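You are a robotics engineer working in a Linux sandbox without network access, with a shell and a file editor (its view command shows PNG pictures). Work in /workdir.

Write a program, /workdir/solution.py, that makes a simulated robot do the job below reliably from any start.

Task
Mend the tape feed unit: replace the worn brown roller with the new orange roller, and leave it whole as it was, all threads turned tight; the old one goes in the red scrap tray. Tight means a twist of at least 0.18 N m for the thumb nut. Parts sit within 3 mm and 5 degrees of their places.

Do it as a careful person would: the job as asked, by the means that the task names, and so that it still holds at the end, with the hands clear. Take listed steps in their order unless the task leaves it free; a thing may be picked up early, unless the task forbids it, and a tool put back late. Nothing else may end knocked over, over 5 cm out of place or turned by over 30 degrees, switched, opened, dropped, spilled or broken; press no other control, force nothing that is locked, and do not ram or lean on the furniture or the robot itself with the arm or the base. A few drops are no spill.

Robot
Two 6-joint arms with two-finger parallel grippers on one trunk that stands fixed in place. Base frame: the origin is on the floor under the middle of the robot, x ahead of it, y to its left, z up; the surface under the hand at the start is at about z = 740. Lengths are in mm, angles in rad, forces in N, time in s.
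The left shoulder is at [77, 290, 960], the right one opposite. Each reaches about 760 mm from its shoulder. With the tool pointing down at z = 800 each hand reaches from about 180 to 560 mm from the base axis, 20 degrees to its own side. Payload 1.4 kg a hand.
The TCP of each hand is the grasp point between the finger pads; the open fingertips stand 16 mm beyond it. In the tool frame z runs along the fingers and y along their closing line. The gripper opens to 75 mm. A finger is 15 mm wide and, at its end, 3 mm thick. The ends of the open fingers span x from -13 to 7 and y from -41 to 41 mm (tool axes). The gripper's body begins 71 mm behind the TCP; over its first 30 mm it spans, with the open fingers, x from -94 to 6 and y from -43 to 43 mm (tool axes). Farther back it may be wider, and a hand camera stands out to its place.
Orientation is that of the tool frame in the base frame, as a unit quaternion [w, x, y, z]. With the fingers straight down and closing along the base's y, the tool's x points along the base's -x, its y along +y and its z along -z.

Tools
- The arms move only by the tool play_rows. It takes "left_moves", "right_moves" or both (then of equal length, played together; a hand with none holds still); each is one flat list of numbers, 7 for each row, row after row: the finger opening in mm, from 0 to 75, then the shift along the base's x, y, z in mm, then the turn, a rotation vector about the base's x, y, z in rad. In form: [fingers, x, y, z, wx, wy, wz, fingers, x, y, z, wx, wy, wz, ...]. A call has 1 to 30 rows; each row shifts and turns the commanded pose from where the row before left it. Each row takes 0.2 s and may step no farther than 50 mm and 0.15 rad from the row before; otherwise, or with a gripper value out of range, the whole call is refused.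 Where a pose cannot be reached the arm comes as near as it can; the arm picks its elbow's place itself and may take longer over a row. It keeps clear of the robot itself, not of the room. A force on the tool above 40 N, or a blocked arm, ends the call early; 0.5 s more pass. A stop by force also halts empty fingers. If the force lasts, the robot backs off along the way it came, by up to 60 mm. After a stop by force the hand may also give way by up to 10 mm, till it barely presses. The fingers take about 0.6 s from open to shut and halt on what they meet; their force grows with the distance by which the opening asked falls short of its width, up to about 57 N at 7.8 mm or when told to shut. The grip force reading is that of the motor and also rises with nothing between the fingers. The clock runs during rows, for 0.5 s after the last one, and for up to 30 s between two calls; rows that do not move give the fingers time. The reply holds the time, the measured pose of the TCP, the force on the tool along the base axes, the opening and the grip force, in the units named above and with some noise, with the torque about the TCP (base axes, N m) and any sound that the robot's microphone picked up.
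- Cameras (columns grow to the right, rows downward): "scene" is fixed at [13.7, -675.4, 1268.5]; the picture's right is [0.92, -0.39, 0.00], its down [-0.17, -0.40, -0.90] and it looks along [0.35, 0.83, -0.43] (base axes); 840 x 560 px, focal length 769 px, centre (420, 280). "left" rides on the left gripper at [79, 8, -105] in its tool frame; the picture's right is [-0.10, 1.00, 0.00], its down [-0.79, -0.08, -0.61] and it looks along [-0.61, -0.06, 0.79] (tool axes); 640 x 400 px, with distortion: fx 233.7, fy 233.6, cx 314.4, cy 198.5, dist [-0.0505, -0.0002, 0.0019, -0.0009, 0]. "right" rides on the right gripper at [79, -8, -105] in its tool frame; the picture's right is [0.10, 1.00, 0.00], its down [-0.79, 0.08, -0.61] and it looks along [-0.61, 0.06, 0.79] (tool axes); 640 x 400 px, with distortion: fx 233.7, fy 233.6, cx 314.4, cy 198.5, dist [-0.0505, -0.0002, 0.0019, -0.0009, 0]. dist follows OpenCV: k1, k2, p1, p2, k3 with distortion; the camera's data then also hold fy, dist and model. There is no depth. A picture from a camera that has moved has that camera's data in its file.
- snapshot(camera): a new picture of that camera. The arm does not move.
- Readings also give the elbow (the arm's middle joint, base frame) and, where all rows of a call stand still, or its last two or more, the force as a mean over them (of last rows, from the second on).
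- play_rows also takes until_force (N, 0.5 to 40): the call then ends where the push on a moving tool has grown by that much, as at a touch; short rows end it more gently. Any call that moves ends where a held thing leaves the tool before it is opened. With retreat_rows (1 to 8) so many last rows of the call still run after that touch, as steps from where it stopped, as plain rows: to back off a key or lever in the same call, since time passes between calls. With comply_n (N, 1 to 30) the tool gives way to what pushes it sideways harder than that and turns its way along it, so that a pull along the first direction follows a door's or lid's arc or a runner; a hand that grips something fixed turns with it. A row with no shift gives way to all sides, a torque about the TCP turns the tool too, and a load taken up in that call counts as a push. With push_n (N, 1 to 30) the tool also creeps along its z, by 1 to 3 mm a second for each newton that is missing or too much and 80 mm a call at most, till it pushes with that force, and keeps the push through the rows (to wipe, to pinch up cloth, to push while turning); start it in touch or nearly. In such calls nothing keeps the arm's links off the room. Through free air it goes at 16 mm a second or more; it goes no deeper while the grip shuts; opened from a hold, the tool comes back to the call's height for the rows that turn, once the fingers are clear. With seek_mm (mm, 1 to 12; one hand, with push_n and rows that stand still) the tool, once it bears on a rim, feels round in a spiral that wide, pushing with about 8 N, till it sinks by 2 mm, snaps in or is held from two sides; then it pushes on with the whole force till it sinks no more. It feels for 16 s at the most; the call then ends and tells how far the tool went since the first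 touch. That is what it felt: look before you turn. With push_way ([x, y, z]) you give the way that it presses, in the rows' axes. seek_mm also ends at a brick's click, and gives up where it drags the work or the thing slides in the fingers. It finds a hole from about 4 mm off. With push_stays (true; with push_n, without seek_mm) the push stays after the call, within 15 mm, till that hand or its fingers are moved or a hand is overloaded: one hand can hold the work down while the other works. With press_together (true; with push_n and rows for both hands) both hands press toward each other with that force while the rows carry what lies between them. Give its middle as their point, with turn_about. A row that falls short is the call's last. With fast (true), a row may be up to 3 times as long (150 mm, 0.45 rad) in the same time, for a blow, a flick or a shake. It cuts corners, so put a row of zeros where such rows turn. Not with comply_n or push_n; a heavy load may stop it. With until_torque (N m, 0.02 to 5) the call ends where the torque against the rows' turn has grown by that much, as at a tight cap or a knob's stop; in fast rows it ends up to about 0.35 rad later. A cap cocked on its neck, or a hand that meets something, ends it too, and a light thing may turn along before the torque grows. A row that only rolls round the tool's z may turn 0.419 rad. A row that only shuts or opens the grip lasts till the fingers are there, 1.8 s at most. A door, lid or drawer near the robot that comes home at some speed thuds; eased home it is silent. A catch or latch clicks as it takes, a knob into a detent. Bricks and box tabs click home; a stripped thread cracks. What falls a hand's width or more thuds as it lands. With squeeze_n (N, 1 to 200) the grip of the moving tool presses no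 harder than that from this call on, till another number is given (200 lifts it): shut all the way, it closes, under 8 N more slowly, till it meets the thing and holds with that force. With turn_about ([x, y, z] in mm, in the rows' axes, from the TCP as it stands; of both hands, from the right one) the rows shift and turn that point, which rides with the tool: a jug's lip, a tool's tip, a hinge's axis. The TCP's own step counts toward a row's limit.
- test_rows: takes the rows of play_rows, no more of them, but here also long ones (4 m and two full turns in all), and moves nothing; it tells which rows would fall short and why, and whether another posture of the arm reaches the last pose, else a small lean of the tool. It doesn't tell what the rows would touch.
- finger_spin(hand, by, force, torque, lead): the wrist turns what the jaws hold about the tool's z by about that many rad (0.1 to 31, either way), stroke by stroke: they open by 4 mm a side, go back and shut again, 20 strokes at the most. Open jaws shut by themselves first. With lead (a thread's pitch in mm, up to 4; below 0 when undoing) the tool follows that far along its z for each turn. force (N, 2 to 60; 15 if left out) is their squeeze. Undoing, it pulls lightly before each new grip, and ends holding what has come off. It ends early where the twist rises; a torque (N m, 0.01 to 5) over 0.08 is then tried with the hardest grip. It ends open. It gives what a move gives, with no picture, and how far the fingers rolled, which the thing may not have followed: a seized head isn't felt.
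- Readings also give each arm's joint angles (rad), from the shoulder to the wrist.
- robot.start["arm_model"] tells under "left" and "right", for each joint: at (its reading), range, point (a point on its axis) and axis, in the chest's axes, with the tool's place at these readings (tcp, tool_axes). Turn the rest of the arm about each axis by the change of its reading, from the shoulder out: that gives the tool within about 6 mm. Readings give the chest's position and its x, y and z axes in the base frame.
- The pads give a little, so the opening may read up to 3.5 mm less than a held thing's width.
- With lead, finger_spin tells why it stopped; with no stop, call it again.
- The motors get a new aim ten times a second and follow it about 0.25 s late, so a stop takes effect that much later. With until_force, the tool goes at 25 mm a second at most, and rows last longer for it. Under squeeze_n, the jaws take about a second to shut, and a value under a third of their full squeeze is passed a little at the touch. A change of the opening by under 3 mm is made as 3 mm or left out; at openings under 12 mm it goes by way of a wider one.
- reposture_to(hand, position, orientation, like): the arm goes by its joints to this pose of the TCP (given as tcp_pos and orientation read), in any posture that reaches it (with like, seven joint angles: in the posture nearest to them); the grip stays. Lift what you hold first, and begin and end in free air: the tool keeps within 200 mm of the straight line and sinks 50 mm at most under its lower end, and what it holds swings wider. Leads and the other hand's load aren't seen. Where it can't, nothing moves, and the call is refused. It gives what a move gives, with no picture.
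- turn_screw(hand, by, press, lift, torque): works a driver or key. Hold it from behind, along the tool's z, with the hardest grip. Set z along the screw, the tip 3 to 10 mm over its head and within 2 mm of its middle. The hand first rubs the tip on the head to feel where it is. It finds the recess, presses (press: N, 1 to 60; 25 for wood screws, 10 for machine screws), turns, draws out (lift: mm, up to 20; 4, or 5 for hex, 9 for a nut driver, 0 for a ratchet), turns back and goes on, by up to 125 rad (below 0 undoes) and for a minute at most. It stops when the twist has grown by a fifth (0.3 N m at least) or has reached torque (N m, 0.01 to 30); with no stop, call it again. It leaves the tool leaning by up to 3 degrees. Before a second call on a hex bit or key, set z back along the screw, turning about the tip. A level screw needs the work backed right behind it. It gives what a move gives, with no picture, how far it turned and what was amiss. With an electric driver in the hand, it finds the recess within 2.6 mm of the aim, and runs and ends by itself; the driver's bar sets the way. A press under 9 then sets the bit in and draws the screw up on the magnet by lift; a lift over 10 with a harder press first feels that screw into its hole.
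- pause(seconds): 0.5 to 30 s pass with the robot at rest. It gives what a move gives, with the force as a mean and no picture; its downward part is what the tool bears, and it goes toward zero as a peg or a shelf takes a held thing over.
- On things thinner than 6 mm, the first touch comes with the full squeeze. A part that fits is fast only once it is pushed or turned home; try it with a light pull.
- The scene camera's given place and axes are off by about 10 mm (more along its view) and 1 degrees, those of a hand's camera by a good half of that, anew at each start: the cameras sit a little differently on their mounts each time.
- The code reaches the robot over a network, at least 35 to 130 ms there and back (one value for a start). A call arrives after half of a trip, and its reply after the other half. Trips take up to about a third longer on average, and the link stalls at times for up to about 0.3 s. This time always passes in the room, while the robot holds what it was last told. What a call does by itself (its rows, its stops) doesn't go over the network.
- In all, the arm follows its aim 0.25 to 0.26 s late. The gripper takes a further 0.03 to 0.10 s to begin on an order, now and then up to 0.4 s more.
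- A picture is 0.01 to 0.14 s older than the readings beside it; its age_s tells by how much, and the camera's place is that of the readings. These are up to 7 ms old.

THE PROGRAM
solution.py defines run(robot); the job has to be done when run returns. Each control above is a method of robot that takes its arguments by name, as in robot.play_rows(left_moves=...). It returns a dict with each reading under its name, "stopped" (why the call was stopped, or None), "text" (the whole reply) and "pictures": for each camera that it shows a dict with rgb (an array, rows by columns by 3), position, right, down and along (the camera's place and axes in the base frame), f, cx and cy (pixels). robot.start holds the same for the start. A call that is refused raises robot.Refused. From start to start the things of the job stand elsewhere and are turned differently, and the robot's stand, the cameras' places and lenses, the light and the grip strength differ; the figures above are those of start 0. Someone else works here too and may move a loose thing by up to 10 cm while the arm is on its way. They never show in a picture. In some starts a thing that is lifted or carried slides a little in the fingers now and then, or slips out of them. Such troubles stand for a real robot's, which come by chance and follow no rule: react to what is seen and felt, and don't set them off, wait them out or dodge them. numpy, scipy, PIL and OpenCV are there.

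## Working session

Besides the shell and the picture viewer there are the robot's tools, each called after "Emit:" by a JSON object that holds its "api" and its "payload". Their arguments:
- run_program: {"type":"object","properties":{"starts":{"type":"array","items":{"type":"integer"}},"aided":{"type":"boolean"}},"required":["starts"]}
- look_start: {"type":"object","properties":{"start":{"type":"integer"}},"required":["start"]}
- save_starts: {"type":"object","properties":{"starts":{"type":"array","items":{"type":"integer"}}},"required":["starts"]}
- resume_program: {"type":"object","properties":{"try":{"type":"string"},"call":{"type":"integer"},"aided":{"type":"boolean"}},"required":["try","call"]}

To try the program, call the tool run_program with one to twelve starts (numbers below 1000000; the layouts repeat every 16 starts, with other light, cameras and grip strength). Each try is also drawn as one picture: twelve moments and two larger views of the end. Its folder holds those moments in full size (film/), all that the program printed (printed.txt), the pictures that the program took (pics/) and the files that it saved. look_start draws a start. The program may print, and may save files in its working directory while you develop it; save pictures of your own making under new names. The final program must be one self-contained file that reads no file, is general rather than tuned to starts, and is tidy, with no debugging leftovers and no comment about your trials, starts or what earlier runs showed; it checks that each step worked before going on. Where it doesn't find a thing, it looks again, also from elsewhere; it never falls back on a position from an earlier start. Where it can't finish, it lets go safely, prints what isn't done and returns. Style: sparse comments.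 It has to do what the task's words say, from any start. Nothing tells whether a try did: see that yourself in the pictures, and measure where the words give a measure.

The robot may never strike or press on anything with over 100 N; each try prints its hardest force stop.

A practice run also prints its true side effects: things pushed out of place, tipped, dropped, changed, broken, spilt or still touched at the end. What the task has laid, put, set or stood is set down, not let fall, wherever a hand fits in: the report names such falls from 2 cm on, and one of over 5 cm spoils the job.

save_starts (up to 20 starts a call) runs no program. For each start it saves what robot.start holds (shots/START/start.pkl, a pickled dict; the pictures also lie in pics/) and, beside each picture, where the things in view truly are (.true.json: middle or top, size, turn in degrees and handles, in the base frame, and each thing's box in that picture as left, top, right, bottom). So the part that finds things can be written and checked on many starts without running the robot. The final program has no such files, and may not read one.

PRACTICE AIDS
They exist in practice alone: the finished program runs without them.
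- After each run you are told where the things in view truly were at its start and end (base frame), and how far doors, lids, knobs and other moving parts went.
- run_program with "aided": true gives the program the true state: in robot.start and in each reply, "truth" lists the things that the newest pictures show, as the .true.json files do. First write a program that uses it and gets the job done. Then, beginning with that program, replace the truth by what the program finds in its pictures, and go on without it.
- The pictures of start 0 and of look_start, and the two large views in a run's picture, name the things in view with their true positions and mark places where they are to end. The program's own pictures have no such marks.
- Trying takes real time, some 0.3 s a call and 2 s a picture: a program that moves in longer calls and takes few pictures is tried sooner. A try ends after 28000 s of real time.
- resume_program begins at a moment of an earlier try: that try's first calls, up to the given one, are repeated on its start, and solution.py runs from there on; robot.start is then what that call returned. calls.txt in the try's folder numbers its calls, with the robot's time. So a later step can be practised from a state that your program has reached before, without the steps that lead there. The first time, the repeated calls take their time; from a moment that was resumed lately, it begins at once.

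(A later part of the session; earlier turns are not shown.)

```bash
cd /workdir && sed -n 520,1173p dev/main.py | head -c 29000
```

```text
                self.holding, self.part.pose, self.part.lost = False, self.load_pose(), True
                raise Setback(f'the {self.part.name} slipped out of the fingers')
            if reply['stopped']:
                return True
        return False

    def way(self, goals, step, turn_step=0.135):
        A, poses = self.to_true(self.aim), []
        for B in goals:
            spin = (self.unwound(yaw_of(B)) - self.unwound(yaw_of(A))) * UP
            d, w = B[:3, 3] - A[:3, 3], rotvec(turn(-spin) @ B[:3, :3] @ A[:3, :3].T)
            n = int(np.ceil(max(np.linalg.norm(d) / step, (abs(spin[2]) + np.linalg.norm(w)) / turn_step, 1e-9)))
            poses += [pose(A[:3, 3] + d * t, turn(spin * t) @ turn(w * t) @ A[:3, :3]) for t in np.arange(1, n + 1) / n]
            A = B
        return poses

    def move(self, *goals, step=35, opening=None):
        """A move through free air. The aim is drawn toward the reading, so that errors after stops die away."""
        opening = self.opening if opening is None else opening
        if self.play([(opening, T) for T in self.way(goals, step)]):
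            raise Setback(f'the {self.name} hand met something')
        if np.linalg.norm(self.pose()[:3, 3] - goals[-1][:3, 3]) > 25:
            raise Setback(f'the {self.name} hand fell short')
        lag = self.reading[:3, 3] - self.aim[:3, 3], rotvec(self.reading[:3, :3] @ self.aim[:3, :3].T)
        self.aim = pose(self.aim[:3, 3] + 0.3 * lag[0], turn(0.3 * lag[1]) @ self.aim[:3, :3])

    def travel(self, goal, opening=None):
        here = self.pose()
        if apart(here, goal) < 15 and abs(wrap(yaw_of(goal) - yaw_of(here))) < 0.3:
            return self.move(goal, opening=opening)
        if aloft(here)[2, 3] > here[2, 3] + 5:
            self.move(aloft(here))
        self.move(aloft(goal), goal, opening=opening)

    def sink(self, depth, step=3.0, give=3.5):
        """Goes down step by step till the hand stays behind by the give. Tells whether it did."""
        start, aim = self.pose()[2, 3], self.to_true(self.aim)
        for d in np.arange(step, depth + step, step):
            stopped = self.play([(self.opening, raised(aim, -d))])
            sunk = start - self.pose()[2, 3]
            if stopped or d - sunk > give:
                self.play([(self.opening, raised(aim, -sunk - 1))])
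                return True
        return False

    def pull(self, height):
        """Goes up, and tells how far the hand has followed."""
        start = self.pose()[2, 3]
        aim = self.to_true(self.aim)
        self.play([(self.opening, T) for T in self.way([raised(aim, start + height - aim[2, 3])], 5)], until_force=30)
        return self.pose()[2, 3] - start

    def rest(self):
        if apart(self.pose(), self.rest_pose) > 40:
            self.travel(self.rest_pose)

    def prepare(self, part):
        self.part, self.grasp = part, part.grasp

    def load_pose(self):
        return self.pose() @ self.grasp

    def pose_for(self, T, yaw):
        return tool_pose(self.part, self.grasp, T, yaw)

    def shut(self, before=(), squeeze=None):
        squeeze = self.part.squeeze if squeeze is None else squeeze
        if self.play([*before, (0, None)], squeeze_n=squeeze, fast=bool(before)) or abs(self.width - self.part.width) > 4:
            self.release()
            self.part.lost, self.part.mounted = True, False
            raise Setback(f'the fingers missed the {self.part.name}')

    def release(self):
        if self.holding:
            self.holding, self.part.pose = False, level(self.load_pose())
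        self.play([(self.part.opening, None)])

    def arc(self, T, start, end, rise=0.0):
        """Rows that turn the hand about the part at T."""
        n = int(np.ceil(abs(end - start) / 0.42))
        return [self.pose_for(raised(T, rise * t), start + (end - start) * t) for t in np.arange(1, n + 1) / n]


# The job

class Job:
    def __init__(self, robot):
        self.hands = [Hand(robot, 'left'), Hand(robot, 'right')]
        self.table, self.room = np.zeros(CELLS.shape[:2], bool), None
        self.unit = Thing('tape feed unit', unit_outline, 'white', (100, 170, 0))
        self.tray = Thing('scrap tray', tray_outline, 'red', (110, 130, 35), [(0.3, -0.15), (1.5, 0.17)])
        self.new = Thing('orange roller', roller_outline, 'red', (31, 31, 22), [(0.37, 0.17), (1.2, 0.7)], 11, 30)
        self.worn = Thing('worn roller', roller_outline, 'red', (31, 31, 22), [(0.1, 0.08), (0.42, 0.45)], 11, 30)
        self.bridge = Thing('bridge', bridge_outline, 'white', (26, 150, 8), [(-0.3, -0.25), (0.2, 0.2)], 6, 40)
        self.nuts = [Thing('thumb nut', nut_outline, 'yellow', (25, 25, 16), [(-0.3, 0.2), (0.37, 1.3)], 12.5, 40)
                     for _ in range(2)]
        self.parts = [self.new, self.worn, self.bridge, *self.nuts]

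    def other(self, hand):
        return self.hands[hand is self.hands[0]]

    # Seeing

    def look(self, hand):
        """Takes a picture, and sets the hand's pose and the place of its load right by it."""
        view = View(hand.picture())
        if hand.tool is None and not hand.calibrate(view):
            return None
        view.hide_hand(hand.tool, hand.width)
        if hand.holding:
            self.check_load(hand, view)
            view.cover(view.hidden, apply(hand.tool @ hand.grasp, hand.part.corners()))
        view.sighted = self.unit.pose is not None and apart(hand.pose(), self.unit.pose) < 175 and self.sight(hand, view)
        view.place = hand.pose() @ inv(hand.tool)
        return view

    def sight(self, hand, view):
        A, B, across = hand.tool, inv(hand.pose()) @ self.unit.pose, np.arange(-24, 24.1, 2)
        fit = view.fit(unit_outline, A, B, [4, 4, 4, 0.015, 0.015, 0.015], reaches=(8, 5, 3, 2, 2), swell=0.3)
        if fit.match < 0.88:
            again = view.fit(unit_outline, A, B, [10, 10, 10, 0.06, 0.06, 0.06], grid(across, across, [-10, 0, 10]),
                             (10, 10, 8, 5, 3, 2, 2), swell=0.3)
            fit = max(fit, again, key=lambda f: f.match)
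        if fit.match < 0.8 or fit.seen < 0.35:
            return False
        hand.correct(self.unit.pose @ inv(fit.pose) @ hand.tool)
        return True

    def check_load(self, hand, view):
        A, B = hand.tool @ pose(hand.grasp[:3, 3]), pose(R=hand.grasp[:3, :3])
        spread = [4, 0.5, 4, 0.01, 0.05, 0.01]
        fit = view.fit(hand.part.outline, A, B, spread)
        if fit.match < 0.85:
            again = view.fit(hand.part.outline, A, B, spread, grid(np.arange(-15, 15.1), [0], [-6, -3, 0, 3, 6, 9]))
            fit = max(fit, again, key=lambda f: f.match)
        view.load_seen = fit.match > 0.75 and fit.seen > 0.3
        if view.load_seen:
            hand.grasp = inv(hand.tool) @ fit.pose

    def look_at_unit(self, hand):
        view = self.look(hand)
        if not view.sighted:
            raise Setback('the unit does not show clearly')
        return view

    def spot_unit(self, hand, view):
        near, arrow = np.arange(-9, 9.1, 1.5), line((-26, 0, 0), (-41, 0, 0), 7)[0]
        half_turn = upright((0, 0, 0), np.pi)
        for guess in view.blobs(self.unit, PLATE, view.hidden, 0.25, 3):
            T, spread = inv(view.place) @ guess, [15, 15, 20, 0.06, 0.06, 0.08]
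            T = view.fit(unit_outline, T, np.eye(4), spread, grid(near, near, [0]), (8, 8, 5, 3)).pose
            for side in (T, T @ half_turn):
                if not view.tint(side, arrow)[0] > 0.25:
                    continue
                fit = view.fit(unit_outline, side, np.eye(4), spread)
                if fit.match > 0.85 and fit.seen > 0.5:
                    if self.unit.pose is None:
                        self.lay_out(hand.reading, inv(fit.pose) @ hand.tool)
                    hand.correct(self.unit.pose @ inv(fit.pose) @ hand.tool)
                    view.place = hand.pose() @ inv(hand.tool)
                    return True
        return False

    def lay_out(self, reading, tool_on_unit):
        yaw = wrap(yaw_of(reading) - yaw_of(tool_on_unit))
        yaw = yaw if abs(yaw) > 0.12 else 0.0  # a smaller turn is within the error of the readings
        x, y, _ = apply(reading, WRIST) - turn(yaw * UP) @ apply(tool_on_unit, WRIST)
        self.unit.pose = upright((x, y, PLATE), yaw)
        self.seat(self.bridge, 0, BRIDGE_SEAT, STUD_TOP)
        self.seat(self.worn, AXLE, 0, AXLE_TOP)
        for nut, y in zip(self.nuts, (-STUD, STUD)):
            self.seat(nut, y, NUT_SEAT, STUD_TOP)

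    def seat(self, part, y, z, entry):
        part.pose = part.seat = self.unit.pose @ pose((0, y, z))
        part.entry, part.mounted = entry - z, True

    def unit_boxes(self):
        """The body, the lugs and what stands on the plate."""
        spans = [((-50, -85, -40), (50, 85, 0)), ((-12, -107, -40), (12, 107, -33)), ((-5, -21, 0), (5, 21, AXLE_TOP))]
        spans += [((-7, y - 7, 0), (7, y + 7, STUD_TOP)) for y in (-STUD, STUD)]
        y = -(inv(self.unit.pose) @ self.worn.seat)[1, 3]
        spans.append(((-15, y - 15, 0), (15, y + 15, 29)))
        return [(self.unit.pose, *span) for span in spans] + [part.box() for part in self.parts if part.mounted]

    def masked(self, view, boxes):
        mask = view.hidden.copy()
        for T, low, high in boxes:
            view.cover(mask, apply(inv(view.place) @ T, grid(*zip(low, high))))
        return mask

    def guesses(self, view, thing):
        """Where the thing was, then patches of its colour on the table and on the plate; each with what hides it."""
        boxes, z = self.unit_boxes(), 0.6 * thing.height
        masks = {TABLE: self.masked(view, boxes), PLATE: view.hidden}
        if thing.pose is not None and not thing.lost:
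            yield thing.pose, masks[PLATE if on_unit(thing) else TABLE]
        found = [(raised(T, -z), masks[TABLE]) for T in view.blobs(thing, TABLE + z, masks[TABLE], 0.3)]
        if thing.lost:
            found += [(raised(T, -z), view.hidden) for T in view.blobs(thing, PLATE + z, self.masked(view, boxes[2:]), 0)
                      if box_gap(T[:3, 3] - 20 * UP, boxes[0]) < 3]
        yield from found if thing.pose is None else sorted(found, key=lambda guess: apart(guess[0], thing.pose))

    def spot(self, view, thing):
        if thing.lost and thing.seat is not None and self.lift_on_pin(view, thing) is not None:
            thing.pose, thing.lost, thing.mounted = thing.seat, False, True
            return True
        near = np.arange(-9, 9.1, 1.5)
        for guess, mask in self.guesses(view, thing):
            fit = view.fit(thing.outline, inv(view.place) @ guess, np.eye(4), [10, 10, 6, 0.03, 0.03, 0.1],
                           grid(near, near, [0]), mask=mask)
            if fit.match > 0.78 and fit.seen > 0.5 and thing.has_tint(view, fit.pose):
                thing.pose, thing.lost = level(view.place @ fit.pose), False
                return True
        return False

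    def lift_on_pin(self, view, part):
        """How far the part sits above its seat, or None if it isn't on its pin."""
        fit = view.fit(part.outline, inv(view.place) @ part.seat, np.eye(4), [0.7, 0.7, 8, 0.01, 0.01, 0.01],
                       grid([0], [0], np.arange(-2, part.entry + 1, 0.5)))
        if fit.match > 0.6 and fit.seen > 0.35 and part.has_tint(view, fit.pose):
            return (inv(part.seat) @ view.place @ fit.pose)[2, 3]
        return None

    def viewpoints(self, hand, around=None):
        poses = []
        if around is not None:
            x = min(around[0, 3], self.unit.pose[0, 3] + 20)
            for dx, dy, yaw in [(0, 0, 0), (0, 0, 1.3), (0, 0, -1.3), (-60, 130, 0), (-60, -130, 0)]:
                poses.append(hand_pose(np.array([max(x + dx, 240), around[1, 3] + dy, TABLE + 180]), yaw))
        for x, y, yaw in [(310, 130, 0), (300, 380, 0), (240, 200, 0), (400, 150, -1.2), (420, 380, 0), (330, 0, -0.8)]:
            poses.append(hand_pose(np.array([x, y * hand.side, 970]), yaw * hand.side, 0 if x < 320 else LEAN))
        return [T for T, margin in zip(poses, hand.margin(poses)) if margin > 0.05]

    def find(self, hand, thing, view=None):
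        """Finds the thing, looking from more places if need be."""
        if self.spot(self.look(hand) if view is None else view, thing):
            return
        for seeker in [hand] if hand.holding else [hand, self.other(hand)]:
            self.other(seeker).rest()
            for T in self.viewpoints(seeker, thing.pose):
                seeker.travel(T)
                if self.spot(self.look(seeker), thing):
                    return
        raise Impasse(f'the {thing.name} is nowhere to be seen')

    def map_table(self, view):
        u, shown = view.from_above(TABLE, view.hidden)
        self.table |= shown & view.green(u) & (np.linalg.norm(CELLS - view.place[:2, 3], axis=2) < 450)
        points = np.dstack([CELLS, np.full(self.table.shape, TABLE + 1)])
        disc = cv2.getStructuringElement(cv2.MORPH_ELLIPSE, (21, 21))
        known = self.table | (box_gap(points, self.unit_boxes()[0]) < 25)
        if self.tray.pose is not None:
            known |= box_gap(points, self.tray.box()) < 25
        known = cv2.morphologyEx(known.astype(np.uint8), cv2.MORPH_CLOSE, disc)
        self.room = CELL * (distance_transform_edt(known) - distance_transform_edt(1 - known))

    def survey(self):
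        for hand in self.hands[::-1]:
            for T in self.viewpoints(hand):
                hand.travel(T, 75)
                view = self.look(hand)
                if view and self.spot_unit(hand, view):
                    break
            else:
                raise Setback(f'the {hand.name} camera does not find the unit')
            self.take_stock(view)
            hand.travel(hand.rest_pose, 0)
            self.take_stock(self.look(hand))
        for thing in (self.tray, self.new):
            if thing.pose is None:
                self.find(self.hands[0], thing)

    def take_stock(self, view):
        for thing in (self.tray, self.new):
            if thing.pose is None:
                self.spot(view, thing)
        self.map_table(view)

    # Planning

    def obstacles(self, but=()):
        things = [t for t in (self.tray, *self.parts) if t.pose is not None and not t.mounted and t not in but]
        trunk = np.eye(4), (-300, -600, 0), (150, 600, 865)
        return [trunk, *self.unit_boxes(), *(thing.box() for thing in things)]

    def best_grip(self, hand, part, T, but=()):
        """The best yaw of the hand for the part at T, after its merit; None if there is none."""
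        seated = T is part.seat
        free = part.round and not seated
        yaws = hand.unwound(np.arange(24) * np.pi / 12 if free else yaw_of(T) + np.array([-1, 1]) * np.pi / 2)
        poses = [tool_pose(part, part.grasp, T, yaw) for yaw in yaws]
        margin = np.minimum(hand.margin(poses), hand.margin([aloft(P) for P in poses]))
        merit = 40 * np.minimum(margin, 0.35)
        if hand.holding:
            merit -= (2 if part.round else 30) * abs(yaws - hand.unwound(yaw_of(hand.pose())))
        fair = margin > 0.07
        if not seated:
            X = np.array([apply(P, hand_points(part.opening)) for P in poses])
            gap = np.min([box_gap(X, box).min(1) for box in self.obstacles([part, *but])], 0)
            merit += np.minimum(gap, 25) - 25 + 0.25 * np.minimum(cell_value(self.room, X).min(1), 0)
            fair &= gap > (10 if hand.holding else 2)
        return max(zip(merit[fair], yaws[fair]), default=None)

    def free_place(self, hand, also=None):
        """The nearest bare place on the table from which the load can be picked again."""
        part, here = hand.part, hand.load_pose()
        yaw = yaw_of(self.unit.pose if not part.round else here)
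        places = [upright((x, y, TABLE), yaw) for x, y in self.unit.pose[:2, 3] + grid(*[np.arange(-300, 301, 15)] * 2)]
        places = [T for T in places if -170 < T[0, 3] - self.unit.pose[0, 3] < 30]
        spine = line((0, -part.length / 2, 0), (0, part.length / 2, 0), 9, part.width / part.length / 2)[0]
        loose = [p for p in self.parts if p is not part and p.pose is not None and not p.mounted]
        for T in sorted(places, key=lambda T: apart(T, here) + 0.5 * apart(T, self.unit.pose)):
            X = apply(T, spine + 5 * UP)
            if (cell_value(self.room, X).min() > 35 and min(box_gap(X, box).min() for box in self.obstacles([part])) > 45
                    and all(box_gap(X, p.box()).min() > 60 for p in loose)):
                grips = [self.best_grip(h, part, T) for h in (hand, also) if h]
                if all(grips) and min(grips)[0] > -5:
                    yield T

    def swing(self, hand, nut):
        """The widest run of yaws through which the hand can turn the nut."""
        yaws = -hand.side * np.pi / 4 + np.radians(np.arange(-175, 176, 5))
        poses = [tool_pose(nut, nut.grasp, nut.seat, yaw) for yaw in yaws]
        fair = np.minimum(hand.margin(poses), hand.margin([aloft(T) for T in poses])) > 0.08
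        ends = np.flatnonzero(np.diff(np.r_[0, fair, 0])).reshape(-1, 2)
        return max(((yaws[a], yaws[b - 1]) for a, b in ends), key=np.ptp, default=(0, 0))

    def nut_hand(self, nut):
        hand = max(self.hands, key=lambda h: np.ptp(self.swing(h, nut)) - 0.002 * apart(h.rest_pose, nut.seat))
        if np.ptp(self.swing(hand, nut)) < 1:
            raise Impasse('no hand can turn the thumb nut')
        return hand

    def best_hand(self, part, goal=None, but=()):
        """The hand that reaches the goal; if both do, one that reaches the part as well."""
        def merit(hand):
            grips = [self.best_grip(hand, part, T, but) for T in (part.pose if goal is None else goal, part.pose)]
            return [grip is not None for grip in grips], sum(grip[0] for grip in grips if grip) + 0.01 * apart(hand.pose(), hand.rest_pose)

        hand = max(self.hands, key=merit)
        if not merit(hand)[0][0]:
            raise Impasse(f'no hand gets at the place of the {part.name}')
        return hand

    # Picking and placing

    def reach_in(self, hand, T, yaw):
        """Brings the open fingers round a part that sits on the unit."""
        goal = hand.pose_for(T, yaw)
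        hand.travel(aloft(goal), hand.part.opening)
        self.look_at_unit(hand)
        hand.move(raised(goal, 20))
        view = self.look_at_unit(hand)
        hand.move(raised(goal, 14), goal, step=8)
        return view

    def grip_for(self, hand, part, T, but=()):
        grip = self.best_grip(hand, part, T, but)
        if grip is None:
            raise Setback(f'the {hand.name} hand has no room for the {part.name}')
        return grip[1]

    def pick(self, hand, part):
        self.other(hand).rest()
        hand.prepare(part)
        if part.mounted:
            self.reach_in(hand, part.seat, self.grip_for(hand, part, part.seat))
        else:
            for _ in range(4):
                yaw = self.grip_for(hand, part, part.pose)
                self.other(hand).rest()
                hand.travel(aloft(hand.pose_for(part.pose, yaw)), part.opening)
                self.find(hand, part)
                goal = hand.pose_for(part.pose, yaw)
                if apart(goal, hand.pose()) < 15 and abs(wrap(yaw_of(goal) - yaw_of(hand.pose()))) < 0.2:
                    break
            else:
                raise Setback(f'the {part.name} is not where it seemed')
            hand.move(aloft(goal), raised(goal, 28))
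            if not self.spot(self.look(hand), part) or apart(goal, hand.pose_for(part.pose, yaw)) > 12:
                raise Setback(f'the {part.name} has moved')
            goal = hand.pose_for(part.pose, yaw)
            hand.move(raised(goal, 22), goal, step=10)
        hand.shut()
        hand.holding, mounted, part.mounted = True, part.mounted, False
        if mounted and hand.pull(part.entry + 8) < part.entry:
            hand.sink(part.entry + 10)
            hand.release()
            part.pose, part.mounted = part.seat, True
            raise Setback(f'the {part.name} sticks')
        hand.move(aloft(hand.pose()), step=20)

    def fetch(self, hand, part):
        """Gets the part into this hand, by way of the table if only the other one reaches it."""
        if not self.best_grip(hand, part, part.pose):
            self.pick(self.other(hand), part)
            self.park(self.other(hand), hand)
        self.pick(hand, part)

    def set_down(self, hand, T, yaw):
        hand.move(aloft(hand.pose_for(T, yaw)), hand.pose_for(raised(T, 9), yaw), step=20)
        if not hand.sink(27):
            raise Setback(f'the {hand.part.name} found no footing')
        hand.release()
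        hand.move(aloft(hand.pose()))

    def park(self, hand, also=None):
        part = hand.part
        for T in self.free_place(hand, also):
            yaw = self.grip_for(hand, part, T)
            hand.travel(aloft(hand.pose_for(T, yaw)))
            view = self.look(hand)
            if self.is_bare(view, part, T):
                self.set_down(hand, T, yaw)
                return self.find(hand, part)
        raise Impasse(f'there is no room to put the {part.name} down')

    def is_bare(self, view, part, T):
        u, shown = view.from_above(TABLE, view.hidden)
        half = np.array([part.width, part.length, 0]) / 2
        gap = box_gap(np.dstack([CELLS, np.full(shown.shape, TABLE)]), (T, -half, half + UP))
        shown &= gap < 15
        taken = shown & (view.pixel(view.layers['warm'], u) > 25)
        if taken.sum() * CELL ** 2 < 120:
            return True
        self.room = np.minimum(self.room, CELL * distance_transform_edt(~taken))
        return False

    def line_up(self, hand, T, yaw):
        """Brings the load to T, each time from above, so that the arm's lag is the same and drops out."""
        for _ in range(6):
            hand.move(hand.pose_for(raised(T, 6), yaw), hand.pose_for(T, yaw), step=4)
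            self.look_at_unit(hand)
            hand.aim = hand.reading
            error = inv(hand.pose_for(T, yaw) @ hand.grasp) @ hand.load_pose()
            if np.linalg.norm(error[:2, 3]) < 0.6 and (hand.part.round or abs(yaw_of(error)) < 0.007):
                return

    def offers(self, hand, yaw):
        """Holds the load over its pins again and again, a little nearer or farther along the camera's view."""
        part = hand.part
        toward = -np.array([np.cos(yaw), np.sin(yaw), 0])
        for offset in (0, 1.5, -1.5, 0, 3, -3):
            if not part.round:
                hand.travel(aloft(hand.pose_for(part.seat @ pose((-85, 0, 0)), yaw)))
                if not self.look(hand).load_seen:
                    raise Setback(f'the {part.name} does not show in the fingers')
            hand.travel(aloft(hand.pose_for(part.seat, yaw)))
            self.look_at_unit(hand)
            if np.linalg.norm(rotvec(hand.pose_for(part.seat, yaw)[:3, :3] @ hand_pose(UP, yaw)[:3, :3].T)) > 0.25:
                break
            self.line_up(hand, pose(offset * toward) @ raised(part.seat, part.entry + 4), yaw)
            yield
            hand.move(aloft(hand.pose()), step=15)
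        raise Setback(f'the {part.name} does not go on')

    def load_lift(self, hand):
        self.look(hand)
        return (inv(hand.part.seat) @ hand.load_pose())[2, 3]

    # The steps

    def take_off(self, part):
        if part.mounted and part in self.nuts:
            self.park(self.unscrew(part))
        elif on_unit(part):
            hand = self.best_hand(part)
            self.pick(hand, part)
            self.park(hand)

    def unscrew(self, nut):
        hand = self.nut_hand(nut)
        self.other(hand).rest()
        hand.prepare(nut)
        low, high = self.swing(hand, nut)
        lift = self.lift_on_pin(self.reach_in(hand, nut.seat, low), nut) or 0.0
        back = []
        for _ in range(int(10 * 2 * np.pi / (high - low))):
            T = raised(nut.seat, np.clip(lift, 0, THREAD_START - NUT_SEAT))
            hand.shut(back + [(nut.opening, hand.pose_for(T, low))], 200)
            before = hand.pose()[2, 3]
            hand.play([(0, P) for P in hand.arc(T, low, high, 7)], fast=True)
            if hand.pose()[2, 3] - before > 4.5 and hand.pull(10) > 5.5:
                hand.holding, nut.mounted = True, False
                hand.move(aloft(hand.pose()), step=20)
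                return hand
            lift += PITCH * (high - low) / (2 * np.pi)
            back = [(nut.opening, P) for P in [None, *hand.arc(raised(T, 4), high, low, -3.5)]]
        hand.release()
        raise Setback('the thumb nut does not come off')

    def tell_rollers_apart(self):
        hand = self.best_hand(self.worn)
        self.other(hand).rest()
        hand.prepare(self.worn)
        hand.travel(aloft(hand.pose_for(self.worn.seat, self.grip_for(hand, self.worn, self.worn.seat))), self.worn.opening)
        view = self.look_at_unit(hand)
        tints = {y: view.tint(inv(view.place) @ self.unit.pose, circle(12, 25, (0, y))[0]).sum() for y in (-AXLE, AXLE)}
        if not np.ptp(list(tints.values())) > 0.25:
            raise Setback('the rollers cannot be told apart')
        self.seat(self.worn, max(tints, key=tints.get), 0, AXLE_TOP)
        self.new.seat, self.new.entry = self.worn.seat, self.worn.entry

    def scrap(self):
        worn, tray = self.worn, self.tray
        hand = self.best_hand(worn, raised(tray.pose, 4), [tray])
        self.fetch(hand, worn)
        for _ in range(4):
            T = raised(tray.pose, 4)
            yaw = self.grip_for(hand, worn, T, [tray])
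            hand.travel(aloft(hand.pose_for(T, yaw)))
            self.find(hand, tray)
            if apart(tray.pose, hand.load_pose()) < 25:
                break
        else:
            raise Setback('the tray is not where it seemed')
        self.set_down(hand, raised(tray.pose, 4), yaw)
        if not self.worn_in_tray(self.look(hand)):
            worn.lost = True
            raise Setback('the worn roller does not show in the tray')

    def worn_in_tray(self, view):
        X = apply(inv(view.place) @ self.tray.pose, grid(np.arange(-44, 45, 2), np.arange(-54, 55, 2), [18]))
        u = view.project(X)
        r, g, b = view.pixel(view.rgb, u[view.shown(u, view.hidden)]).T
        return 4 * ((r > g) & (g - b > 0.13 * r + 3)).sum() > 250

    def put_on(self, part):
        hand = self.best_hand(part, part.seat)
        self.fetch(hand, part)
        for _ in self.offers(hand, self.grip_for(hand, part, part.seat)):
            hand.sink(part.entry + 14, 4)
            lift = self.load_lift(hand)
            if 3 < lift < part.entry - 4:
                hand.sink(lift + 12, 4, 8)
                lift = self.load_lift(hand)
            if lift < 3:
                break
        hand.release()
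        part.pose, part.mounted = part.seat, True
        hand.move(raised(hand.pose(), 25), step=12)
        hand.move(aloft(hand.pose()))

    def screw_on(self, nut):
        hand = self.nut_hand(nut)
        low, high = self.swing(hand, nut)
        if not nut.mounted:
            self.fetch(hand, nut)
            for _ in self.offers(hand, high):
                hand.sink(15)
                T = pose((0, 0, (inv(nut.seat) @ hand.load_pose())[2, 3] - 4)) @ nut.seat
                hand.play([(0, P) for P in hand.arc(T, high, low, -1)], fast=True)
                if hand.pull(10) < 5:
                    break
            hand.release()
            nut.pose, nut.mounted = nut.seat, True
            hand.move(raised(hand.pose(), 25))
        self.other(hand).rest()
        hand.prepare(nut)
        self.run_down(hand, nut, low, high)
        self.tighten(hand, nut, high)
        hand.move(aloft(hand.pose()))

    def nut_lift(self, view, nut):
        lift = self.lift_on_pin(view, nut)
        if lift is None:
            nut.lost, nut.mounted = True, False
            raise Setback('the thumb nut is not on its stud')
        return max(lift, 0.0)

    def run_down(self, hand, nut, low, high):
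        lift = self.nut_lift(self.reach_in(hand, raised(nut.seat, THREAD_START - NUT_SEAT), high), nut)
        back = []
        for _ in range(int(10 * 2 * np.pi / (high - low))):
            T = raised(nut.seat, lift)
            hand.shut(back + [(nut.opening, hand.pose_for(T, high))])
            stopped = hand.play([(0, P) for P in hand.arc(T, high, low, -0.5)], fast=True, until_torque=0.2)
            lift = max(lift - PITCH * (high - low) / (2 * np.pi), 0)
            back = [(nut.opening, P) for P in [None, *hand.arc(T, hand.unwound(yaw_of(hand.pose())), high)]]
            if stopped or lift == 0:
                hand.play(back, fast=True)
                lift, back = self.nut_lift(self.look_at_unit(hand), nut), []
                if stopped and lift < 1.5:
                    return
        hand.release()
        raise Setback('the thumb nut does not run down')

    def tighten(self, hand, nut, high):
        """Turns till the pads slip on the nut, which keeps the threa
```

```bash
cd /workdir && sed -n 520,1173p dev/main.py | tail -c +28800
```

```text
    return
        hand.release()
        raise Setback('the thumb nut does not run down')

    def tighten(self, hand, nut, high):
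        """Turns till the pads slip on the nut, which keeps the thread from harm, and measures that twist."""
        for squeeze in (40, 200):
            hand.move(hand.pose_for(nut.seat, high), hand.pose_for(nut.seat, high - 0.3))
            friction = hand.torque
            hand.shut(squeeze=squeeze)
            twists = []
            for yaw in high - 0.3 - 0.17 * np.arange(1, 9):
                hand.play([(0, T) for T in hand.way([hand.pose_for(nut.seat, yaw)], 5, 0.06)])
                twists.append(hand.torque - friction)
            hand.release()
            if max(twists) > 0.23:
                return
        raise Setback('the thumb nut does not get tight')

    def recover(self):
        for hand in self.hands:
            if not hand.holding and hand.part is not None:
                hand.release()
            hand.move(aloft(hand.pose()), step=15)
            if hand.holding:
                self.park(hand)
            if hand.part is not None and hand.part.lost:
                self.find(hand, hand.part)

    def attempt(self, step):
        for tries in range(6):
            try:
                if tries:
                    self.recover()
                return step()
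            except Setback as setback:
                print(f'Trying again: {setback}.')
        raise Impasse('too many setbacks')

    def withdraw(self):
        for hand in sorted(self.hands, key=lambda h: h.pose()[2, 3]):
            for action in (lambda: hand.holding and self.park(hand), lambda: hand.part and hand.release(), hand.rest):
                try:
                    action()
                except (Setback, Impasse) as trouble:
                    print(f'While withdrawing: {trouble}.')

    def run(self):
        first, second = self.nuts
        steps = [('find the unit, the new roller and the tray', self.survey),
                 ('take the first thumb nut off', lambda: self.take_off(first)),
                 ('take the second thumb nut off', lambda: self.take_off(second)),
                 ('take the bridge off', lambda: self.take_off(self.bridge)),
                 ('tell which roller is the worn one', self.tell_rollers_apart),
                 ('put the worn roller in the scrap tray', self.scrap),
                 ('put the orange roller on', lambda: self.put_on(self.new)),
                 ('put the bridge back', lambda: self.put_on(self.bridge)),
                 ('screw the first thumb nut tight', lambda: self.screw_on(first)),
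                 ('screw the second thumb nut tight', lambda: self.screw_on(second))]
        try:
            while steps:
                self.attempt(steps[0][1])
                print(f'Done: {steps.pop(0)[0]}.')
        except Impasse as impasse:
            print(f'Stopped, because {impasse}. Not done: {"; ".join(name for name, _ in steps)}.')
        self.withdraw()


def run(robot):
    Job(robot).run()
```

```bash
cd /workdir && grep -n 'Trying\|slipped\|Done\|Not done\|tilt [1-9][0-9]' runs/018_start1/printed.txt | cut -c1-200 | head -50; echo; grep -n 'Trying\|slipped\|Done\|Not done\|tilt [1-9][0-9]' runs/018_start12/printed.txt | cut -c1-200 | head
```

```text
15:Done: find the unit, the new roller and the tray.
60:Done: take the first thumb nut off.
103:Done: take the second thumb nut off.
122:Done: take the bridge off.
126:Done: tell which roller is the worn one.
149:Done: put the worn roller in the scrap tray.
182:Done: put the orange roller on.
216:Done: put the bridge back.
230:Trying again: the thumb nut is not where it seemed.
247:Trying again: the thumb nut is not where it seemed.
264:Trying again: the thumb nut is not where it seemed.
281:Trying again: the thumb nut is not where it seemed.
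292:Trying again: the thumb nut has moved.
362:Done: screw the first thumb nut tight.
387:Trying again: the thumb nut slipped out of the fingers.
406:     spot thumb nut True nut_ 0.83/1.00 [-108.9   28.2  -49.7] err [ 10.1   3.7 -14.7] tilt 90
422:     spot thumb nut True nut_ 0.88/1.00 [-109.1   31.4  -53.6] err [  9.9   6.9 -18.6] tilt 90
437:     spot thumb nut True nut_ 0.97/1.00 [-106.6   31.8  -56.4] err [ 12.4   7.3 -21.4] tilt 90
452:     spot thumb nut True nut_ 0.87/1.00 [-107.    32.5  -57.4] err [ 12.    8.  -22.4] tilt 90
467:     spot thumb nut True nut_ 0.88/1.00 [-106.5   33.1  -57.6] err [ 12.5   8.6 -22.6] tilt 90
468:Trying again: the thumb nut is not where it seemed.
487:     spot thumb nut True nut_ 0.87/1.00 [-106.4   33.   -57.9] err [ 12.6   8.5 -22.9] tilt 90
502:     spot thumb nut True nut_ 0.98/1.00 [-106.2   32.7  -57.8] err [ 12.8   8.2 -22.8] tilt 90
517:     spot thumb nut True nut_ 0.92/1.00 [-105.8   33.2  -58.2] err [ 13.2   8.7 -23.2] tilt 90
532:     spot thumb nut True nut_ 0.90/1.00 [-106.1   33.4  -58.2] err [ 12.9   8.9 -23.2] tilt 90
533:Trying again: the thumb nut is not where it seemed.
552:     spot thumb nut True nut_ 0.97/1.00 [-106.4   32.3  -58.3] err [ 12.6   7.8 -23.3] tilt 90
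567:     spot thumb nut True nut_ 0.90/1.00 [-105.9   32.8  -57.9] err [ 13.1   8.3 -22.9] tilt 90
582:     spot thumb nut True nut_ 0.92/1.00 [-106.1   32.6  -58.8] err [ 12.9   8.1 -23.8] tilt 90
597:     spot thumb nut True nut_ 0.90/1.00 [-105.9   33.3  -58.8] err [ 13.1   8.8 -23.8] tilt 90
598:Trying again: the thumb nut is not where it seemed.
617:     spot thumb nut True nut_ 0.95/1.00 [-105.9   33.   -58.5] err [ 13.1   8.5 -23.5] tilt 90
632:     spot thumb nut True nut_ 0.90/1.00 [-105.8   32.8  -58.4] err [ 13.2   8.3 -23.4] tilt 90
647:     spot thumb nut True nut_ 0.88/1.00 [-105.8   33.2  -58.5] err [ 13.2   8.7 -23.5] tilt 90
662:     spot thumb nut True nut_ 0.97/1.00 [-105.8   32.8  -59.2] err [ 13.2   8.3 -24.2] tilt 90
663:Trying again: the thumb nut is not where it seemed.
682:     spot thumb nut True nut_ 0.90/1.00 [-106.3   32.6  -58.4] err [ 12.7   8.1 -23.4] tilt 90
697:     spot thumb nut True nut_ 0.83/1.00 [-107.2   32.7  -57.3] err [ 11.8   8.2 -22.3] tilt 90
712:     spot thumb nut True nut_ 0.90/1.00 [-106.4   32.2  -58.1] err [ 12.6   7.7 -23.1] tilt 90
727:     spot thumb nut True nut_ 0.87/1.00 [-106.8   32.9  -57.5] err [ 12.2   8.4 -22.5] tilt 90
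728:Trying again: the thumb nut is not where it seemed.
729:Stopped, because too many setbacks. Not done: screw the second thumb nut tight.

13:Done: find the unit, the new roller and the tray.
58:Done: take the first thumb nut off.
102:Done: take the second thumb nut off.
123:Done: take the bridge off.
126:Done: tell which roller is the worn one.
172:Done: put the worn roller in the scrap tray.
210:Done: put the orange roller on.
248:Done: put the bridge back.
317:Done: screw the first thumb nut tight.
388:Done: screw the second thumb nut tight.
```

```bash
cd /workdir && sed -n '217,300p' runs/018_start1/printed.txt | cut -c1-210
```

```text
#196 311.9 l move<travel pad [302.4 380.7 969.1] yaw -0 F [2.9 1.1 1.1] tq -0.04 g 40.7  
#197 315.1 r move<travel pad [ 409.9 -128.5  868.4] yaw 74 F [-3.3 -1.5  1.3] tq -0.07 g 40.4  
#198 look find<pick<fetch unit 0.88/0.96 sighted True shift [-0.9 -2.2  3.8] [-4.2  0.8  1.4]
     spot thumb nut True nut_ 0.65/1.00 nut_ 0.67/1.00 nut_ 0.94/0.85 [-108.9   49.8  -44. ] err [-2.9  7.3 -4. ] tilt 0
#199 318.3 r move<travel pad [354.9  60.6 866.1] yaw 0 F [-0.4  0.3  0.1] tq 0.07 g 40.4  
#200 look find<pick<fetch unit 0.86/0.99 unit 0.86/1.00 sighted True shift [ 0.1 -1.  -1.8] [-4.8 -0.1  1.1]
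     spot thumb nut True nut_ 0.63/1.00 nut_ 0.62/1.00 nut_ 1.00/1.00 [ -55.3 -142.5  -42.8] err [ 2.7 -4.  -2.8] tilt 0
#201 322.0 r move<travel pad [ 409.5 -134.2  863.3] yaw 90 F [ 3.3  1.9 -0.3] tq -0.04 g 40.4  
#202 look find<pick<fetch unit 0.90/0.93 sighted True shift [-2.  -1.4  1.7] [-3.9  0.5  1.3]
     spot thumb nut True nut_ 0.70/1.00 nut_ 0.68/1.00 nut_ 0.93/0.67 [-109.8   61.7  -47.8] err [-3.8 19.2 -7.8] tilt 0
#203 325.6 r move<travel pad [351.6  70.1 866.8] yaw 1 F [-4.6 -5.4 -0.2] tq 0.07 g 40.4  
#204 look find<pick<fetch unit 0.86/1.00 unit 0.87/1.00 sighted True shift [-0.1 -1.4 -2. ] [-4.8 -0.2  1.2]
     spot thumb nut True nut_ 0.78/1.00 [-105.2   43.1  -40.7] err [ 0.8  0.6 -0.7] tilt 0
Trying again: the thumb nut is not where it seemed.
#205 326.7 l release<recover pad [302.3 380.5 969.3] yaw -0 F [ 2.3  0.9 -0.7] tq 0.0 g 40.7  
#206 327.5 l move<recover pad [304.1 380.5 970.4] yaw -0 F [-4.6 -0.6 -2.2] tq -0.04 g 40.7  
#207 328.4 r release<recover pad [355.4  67.9 863.1] yaw 0 F [-3.1 -4.8 -0.5] tq 0.05 g 40.4  
#208 329.2 r move<recover pad [354.9  66.5 863.6] yaw 0 F [3.4 6.1 1. ] tq -0.03 g 40.4  
#209 330.2 r move<travel pad [357.5  51.4 863.9] yaw -0 F [ 5.4  7.8 -0.3] tq -0.05 g 40.4  
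#210 look find<pick<fetch unit 0.84/0.85 unit 0.84/0.85 sighted True shift [-1.6 -0.2 -2.3] [-4.8 -0.2  1.3]
     spot thumb nut True nut_ 0.63/1.00 nut_ 0.63/1.00 nut_ 0.98/1.00 [ -55.3 -142.3  -43. ] err [ 2.7 -3.8 -3. ] tilt 0
#211 333.8 r move<travel pad [ 408.6 -133.3  865.2] yaw 90 F [ 0.5  0.1 -0.4] tq 0.01 g 40.4  
#212 look find<pick<fetch unit 0.89/0.93 sighted True shift [-2.5 -1.4  2.9] [-4.   0.4  1.2]
     spot thumb nut True nut_ 0.75/1.00 nut_ 0.77/1.00 nut_ 0.92/0.63 [-110.    63.3  -48.8] err [-4.  20.8 -8.8] tilt 0
#213 337.3 r move<travel pad [353.8  73.  866.5] yaw 0 F [-4.  -6.7 -2.1] tq 0.02 g 40.4  
#214 look find<pick<fetch unit 0.88/1.00 sighted True shift [ 0.7 -1.3 -2.1] [-4.8 -0.1  1.1]
     spot thumb nut True nut_ 0.00/0.00 nut_ 0.58/1.00 nut_ 1.00/1.00 [ -55.2 -142.8  -42.9] err [ 2.8 -4.3 -2.9] tilt 0
#215 340.8 r move<travel pad [ 408.3 -133.8  864.2] yaw 90 F [ 0.3 -0.2 -2.1] tq -0.04 g 40.4  
#216 look find<pick<fetch unit 0.92/0.90 sighted True shift [-2.1 -1.3  2.6] [-4.   0.4  1.4]
     spot thumb nut True nut_ 0.75/1.00 nut_ 0.73/1.00 nut_ 0.98/0.80 [-109.7   61.6  -48.2] err [-3.7 19.1 -8.2] tilt 0
Trying again: the thumb nut is not where it seemed.
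#217 342.0 l release<recover pad [304.5 380.5 970.6] yaw -0 F [-2.  -0.3 -0.2] tq -0.03 g 40.7  
#218 342.8 l move<recover pad [305.1 381.  971.1] yaw -0 F [-2.4  0.  -1.7] tq 0.02 g 40.7  
#219 343.7 r release<recover pad [ 404.2 -131.6  869. ] yaw 90 F [-0.2  0.2 -1.4] tq -0.01 g 40.4  
#220 344.6 r move<recover pad [ 404.4 -132.3  869.2] yaw 90 F [ 0.4  0.8 -1.4] tq -0.03 g 40.4  
#221 347.9 r move<travel pad [353.1  71.5 866.2] yaw 0 F [-4.2 -5.8 -0.8] tq 0.04 g 40.4  
#222 look find<pick<fetch unit 0.85/1.00 unit 0.86/1.00 sighted True shift [-0.1 -1.3 -1.7] [-4.8 -0.2  1.1]
     spot thumb nut True nut_ 0.78/1.00 [-105.2   43.4  -40.9] err [ 0.8  0.9 -0.9] tilt 0
#223 349.2 r move<travel pad [357.5  51.2 864.1] yaw 0 F [3.8 5.8 0.4] tq -0.03 g 40.4  
#224 look find<pick<fetch unit 0.85/0.85 unit 0.85/0.85 sighted True shift [-1.  -0.2 -2.5] [-4.8 -0.   1.3]
     spot thumb nut True nut_ 0.57/1.00 nut_ 0.63/1.00 nut_ 1.00/1.00 [ -55.  -142.4  -43.1] err [ 3.  -3.9 -3.1] tilt 0
#225 352.8 r move<travel pad [ 410.7 -134.   865.6] yaw 90 F [-3.5 -1.6  0. ] tq -0.02 g 40.4  
#226 look find<pick<fetch unit 0.90/0.94 sighted True shift [-2.9 -1.4  2.9] [-3.9  0.3  1.2]
     spot thumb nut True nut_ 0.65/1.00 nut_ 0.67/1.00 nut_ 0.91/0.53 [-111.4   62.5  -48.8] err [-5.4 20.  -8.8] tilt 0
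#227 356.4 r move<travel pad [350.9  72.3 866.1] yaw 0 F [-5.1 -6.9 -0.9] tq 0.03 g 40.4  
#228 look find<pick<fetch unit 0.88/1.00 unit 0.88/1.00 sighted True shift [-0.4 -1.  -2. ] [-4.8 -0.2  1.2]
     spot thumb nut True nut_ 0.00/0.00 nut_ 0.65/1.00 nut_ 1.00/1.00 [ -56.  -141.7  -42. ] err [ 2.  -3.2 -2. ] tilt 0
Trying again: the thumb nut is not where it seemed.
#229 357.5 l release<recover pad [305.4 381.1 971.3] yaw -0 F [-0.8  0.   0. ] tq 0.0 g 40.7  
#230 358.4 l move<recover pad [305.7 381.5 972.1] yaw -0 F [-4.6 -1.2 -2.1] tq 0.04 g 40.7  
#231 359.2 r release<recover pad [354.8  70.6 861.1] yaw 0 F [-3.2 -4.1 -0.4] tq 0.0 g 40.4  
#232 360.1 r move<recover pad [354.9  71.1 863.4] yaw 0 F [-0.9 -1.9 -2. ] tq -0.04 g 40.4  
#233 363.4 r move<travel pad [ 407.5 -133.6  864. ] yaw 90 F [-0.1  0.1 -1.3] tq -0.05 g 40.4  
#234 look find<pick<fetch unit 0.90/0.92 sighted True shift [-1.4 -1.6  3. ] [-4.1  0.5  1.3]
     spot thumb nut True nut_ 0.72/1.00 nut_ 0.72/1.00 nut_ 0.85/0.67 [-107.5   46.4  -42.1] err [-1.5  3.9 -2.1] tilt 0
#235 366.9 r move<travel pad [354.8  55.8 866.4] yaw 0 F [-4.1 -5.  -1.3] tq 0.01 g 40.4  
#236 look find<pick<fetch unit 0.85/0.93 unit 0.85/0.93 sighted True shift [ 0.6 -1.1 -1.4] [-4.7  0.   1.2]
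     spot thumb nut True nut_ 0.72/1.00 nut_ 0.70/1.00 nut_ 0.98/1.00 [ -56.  -141.3  -42. ] err [ 2.  -2.8 -2. ] tilt 0
#237 370.5 r move<travel pad [ 407.4 -133.   863.4] yaw 90 F [-0.4  0.4 -1.2] tq -0.02 g 40.4  
#238 look find<pick<fetch unit 0.91/0.91 sighted True shift [-1.5 -1.4  2.9] [-4.   0.5  1.4]
     spot thumb nut True nut_ 0.72/1.00 nut_ 0.70/1.00 nut_ 0.90/0.68 [-108.    45.7  -41.5] err [-2.   3.2 -1.5] tilt 0
#239 374.0 r move<travel pad [355.3  54.  866.8] yaw 0 F [-4.6 -5.1 -1.1] tq 0.01 g 40.4  
#240 look find<pick<fetch unit 0.83/0.88 unit 0.84/0.88 sighted True shift [ 0.2 -1.  -1.2] [-4.8  0.   1.1]
     spot thumb nut True nut_ 0.72/1.00 nut_ 0.73/1.00 nut_ 1.00/1.00 [ -55.8 -142.   -42.5] err [ 2.2 -3.5 -2.5] tilt 0
Trying again: the thumb nut is not where it seemed.
#241 375.2 l release<recover pad [306.1 381.6 972.2] yaw -0 F [-0.9 -0.8  0.5] tq 0.02 g 40.7  
#242 376.0 l move<recover pad [306.6 381.5 972.1] yaw -0 F [-2.9 -1.2 -1.8] tq 0.01 g 40.7  
#243 376.9 r release<recover pad [358.5  52.7 862.7] yaw 0 F [-3.4 -4.4  0.3] tq 0.03 g 40.4  
#244 377.7 r move<recover pad [358.8  52.5 864.7] yaw 0 F [-3.  -3.4 -1.5] tq -0.01 g 40.4  
#245 381.1 r move<travel pad [ 407.  -133.3  863.3] yaw 90 F [-1.3  0.1 -1.8] tq -0.01 g 40.4  
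#246 look find<pick<fetch unit 0.91/0.91 sighted True shift [-1.6 -1.3  2.1] [-4.   0.5  1.4]
     spot thumb nut True nut_ 0.78/1.00 [ -59.3 -127.7  -56.3] err [ -1.3  10.8 -16.3] tilt 0
#247 382.7 r move<pick pad [ 403.5 -118.9  765.8] yaw 90 F [ 0.2 -0.6  2.1] tq 0.02 g 40.4  
#248 look pick<fetch<screw_on unit 0.80/0.65 unit 0.80/0.66 sighted True shift [-0.8 -3.4  2.9] [-4.5  0.6  1.1]
     spot thumb nut True nut_ 0.70/1.00 nut_ 0.98/1.00 [ -59.5 -141.6  -36.5] err [-1.5 -3.1  3.5] tilt 0
Trying again: the thumb nut has moved.
#249 383.8 l release<recover pad [306.8 381.6 972.3] yaw -0 F [-2.5 -0.8 -1.6] tq 0.0 g 40.7  
#250 384.7 l move<recover pad [307.2 381.8 972.2] yaw -0 F [-4.  -1.8 -1.1] tq 0.0 g 40.7  
#251 385.5 r release<recover pad [ 403.8 -122.7  766.5] yaw 90 F [ 0.5 -0.5  2.2] tq 0.0 g 40.4  
#252 387.6 r move<recover pad [ 403.2 -123.5  863.4] yaw 90 F [ 0.4  0.5 -1.7] tq -0.01 g 40.4  
#253 390.9 r move<travel pad [ 404.2 -132.4  864.6] yaw 0 F [-2.7 -0.6 -2.2] tq 0.05 g 40.4  
#254 look find<pick<fetch unit 0.94/0.89 sighted True shift [-0.9 -1.3 -1.4] [-3.5  1.1  1.5]
     spot thumb nut True nut_ 0.78/1.00 [ -52.4 -138.3  -46.4] err [ 5.6  0.2 -6.4] tilt 0
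#255 392.5 r move<pick pad [ 409.7 -128.2  776.6] yaw 0 F [-3.  -0.4  2. ] tq 0.04 g 40.4  
```

```bash
cd /workdir && sed -n '360,410p' runs/018_start1/printed.txt | cut -c1-230
```

```text
#312 507.8 r release<tighten pad [464.9 -50.8 831.6] yaw 46 F [0.5 0.1 0.9] tq 0.08 g 39.8  
#313 508.6 r move<screw_on pad [465.3 -51.6 862.5] yaw 47 F [ 1.6  1.8 -2.1] tq -0.03 g 39.8  
Done: screw the first thumb nut tight.
#314 511.4 r move<travel pad [ 408.2 -133.3  865.4] yaw -14 F [ 2.1  1.6 -1.9] tq 0.01 g 39.8  
#315 look find<pick<fetch unit 0.96/1.00 sighted True shift [-0.5 -0.9 -1.6] [-3.4  1.2  1.7]
     spot thumb nut True nut_ 0.00/0.00 nut_ 1.00/0.62 [-105.6   43.3  -40.2] err [ 0.4  0.8 -0.2] tilt 0
#316 513.7 r move<travel pad [357.9  52.2 866.3] yaw 1 F [-4.  -6.4 -0.9] tq 0.02 g 39.8  
#317 look find<pick<fetch unit 0.84/0.90 unit 0.84/0.90 sighted True shift [-0.9  0.  -1.7] [-4.8 -0.1  1.1]
     spot thumb nut False nut_ 0.75/1.00 nut_ 0.75/1.00 nut_ 0.40/1.00 nut_ 0.38/1.00 nut_ 0.43/1.00  
#318 515.1 r move<travel pad [357.9  51.1 919.8] yaw 0 F [-2.7 -3.4 -2.9] tq 0.02 g 39.8  
#319 look find<pick<fetch unit 0.92/1.00 sighted True shift [-1.1  0.  -2.3] [-4.7 -0.3  1.2]
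     spot thumb nut False nut_ 0.67/1.00 nut_ 0.68/1.00 nut_ 0.43/1.00 nut_ 0.42/1.00 nut_ 0.43/1.00 nut_ 0.23/1.00 nut_ 0.43/1.00  
#320 518.3 r move<travel pad [357.4  53.1 920.6] yaw 74 F [-3.6 -2.7 -1.8] tq -0.05 g 39.8  
#321 look find<pick<fetch unit 0.95/0.57 sighted True shift [-3.  -1.1 -3.3] [-4.5 -1.1  1.2]
     spot thumb nut True nut_ 0.75/1.00 nut_ 0.78/1.00 [-104.2   49.2  -52.4] err [  1.8   6.7 -12.4] tilt 0
#322 521.4 r move<travel pad [356.9  57.4 863.1] yaw 0 F [3.5 5.2 1.2] tq 0.05 g 39.8  
#323 look find<pick<fetch unit 0.86/0.96 unit 0.86/0.96 sighted True shift [-0.2 -1.3 -2.2] [-4.8 -0.1  1.2]
     spot thumb nut False nut_ 0.68/1.00 nut_ 0.60/1.00 nut_ 0.43/1.00 nut_ 0.40/1.00 nut_ 0.47/1.00  
#324 522.9 r move<travel pad [357.6  58.4 918.9] yaw 0 F [-0.5 -1.2 -3.2] tq 0.01 g 39.8  
#325 look find<pick<fetch unit 0.94/1.00 sighted True shift [ 0.  -0.7 -2.9] [-4.8 -0.2  1.1]
     spot thumb nut True nut_ 0.85/1.00 [-95.   43.1 -60.8] err [ 11.    0.6 -20.8] tilt 0
#326 525.0 r move<pick pad [369.4  54.6 763. ] yaw -0 F [0.  0.8 2.1] tq -0.07 g 39.8  
#327 look pick<fetch<screw_on unit 0.71/0.44 unit 0.67/0.46 sighted False shift [ 0.  -0.7 -2.9] [-4.8 -0.2  1.1]
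     spot thumb nut True nut_ 1.00/1.00 [-104.2   44.4  -40.5] err [ 1.8  1.9 -0.5] tilt 0
#328 526.9 r move<pick pad [359.6  53.5 754.3] yaw 0 F [-0.8 -0.2  2. ] tq 0.04 g 39.8  
#329 528.9 r shut<pick pad [359.3  53.1 753.1] yaw 0 F [-0.1  0.4  0. ] tq 0.0 g 24.3  
#330 531.5 r move<pick pad [358.5  51.8 861.2] yaw 0 F [ 0.7 -0.3 -0.2] tq -0.02 g 0.0 stopped in row 6 (right hand): the held thing left the tool; the commanded pose is now the measured one 
Trying again: the thumb nut slipped out of the fingers.
#331 532.3 l release<recover pad [307.7 382.  972.3] yaw -0 F [-2.7 -0.7 -1. ] tq 0.03 g 40.7  
#332 533.2 l move<recover pad [308.6 382.6 972.3] yaw -0 F [-4.1 -2.  -2.4] tq 0.05 g 40.7  
#333 534.4 r release<recover pad [358.7  51.6 861.4] yaw 0 F [-1.2 -2.8 -1. ] tq -0.05 g 40.0  
#334 535.3 r move<recover pad [358.9  51.4 864.1] yaw 0 F [-0.9 -1.2 -2.3] tq 0.0 g 40.0  
#335 look find<recover unit 0.87/0.88 unit 0.87/0.88 sighted True shift [-0.3 -0.7 -2.4] [-4.8 -0.1  1.1]
     lift None nut_ 0.00/0.00 
     spot thumb nut False nut_ 0.57/1.00 nut_ 0.42/1.00 nut_ 0.45/1.00 nut_ 0.23/1.00 nut_ 0.43/1.00  
#336 536.8 r move<travel pad [359.8  52.3 920.3] yaw 0 F [ 2.7  1.3 -0.4] tq 0.04 g 40.0  
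#337 look find<recover unit 0.92/1.00 sighted True shift [ 0.4 -0.7 -2.3] [-4.7 -0.2  1.3]
     lift None nut_ 0.00/0.00 
     spot thumb nut False nut_ 0.55/1.00 nut_ 0.47/1.00 nut_ 0.32/1.00 nut_ 0.45/1.00 nut_ 0.23/1.00 nut_ 0.47/1.00  
#338 540.0 r move<travel pad [358.5  52.4 922.1] yaw 74 F [-4.  -4.7 -1.3] tq -0.01 g 40.0  
#339 look find<recover unit 0.97/0.57 sighted True shift [-2.8 -1.  -4. ] [-4.4 -1.1  1.2]
     lift None nut_ 0.00/0.00 
     spot thumb nut False nut_ 0.57/1.00 nut_ 0.00/0.00 nut_ 0.45/1.00 nut_ 0.32/0.62 nut_ 0.48/1.00 nut_ 0.40/0.72  
#340 543.2 r move<travel pad [296.3 -77.3 919.3] yaw 0 F [3.6 5.2 0.6] tq 0.04 g 40.0  
#341 look find<recover  sighted False shift [-2.8 -1.  -4. ] [-4.4 -1.1  1.2]
     lift None nut_ 0.00/0.00 
     spot thumb nut True nut_ 0.83/1.00 [-108.9   28.2  -49.7] err [ 10.1   3.7 -14.7] tilt 90
#342 546.2 r move<travel pad [ 300.  -379.9  971.6] yaw -0 F [-4.3  0.8 -2.2] tq 0.03 g 40.0  
#343 549.3 l move<travel pad [354.5  38.5 865.9] yaw -0 F [ 1.9 -0.8  0.8] tq -0.01 g 40.7  
#344 look find<pick<fetch unit 0.87/0.96 unit 0.88/0.96 sighted True shift [-2.6  1.8  1. ] [-1.1  1.4  0.9]
     spot thumb nut False nut_ 0.63/1.00 nut_ 0.65/1.00 nut_ 0.42/1.00 nut_ 0.42/1.00 nut_ 0.20/1.00 nut_ 0.42/1.00 nut_ 0.43/1.00  
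```

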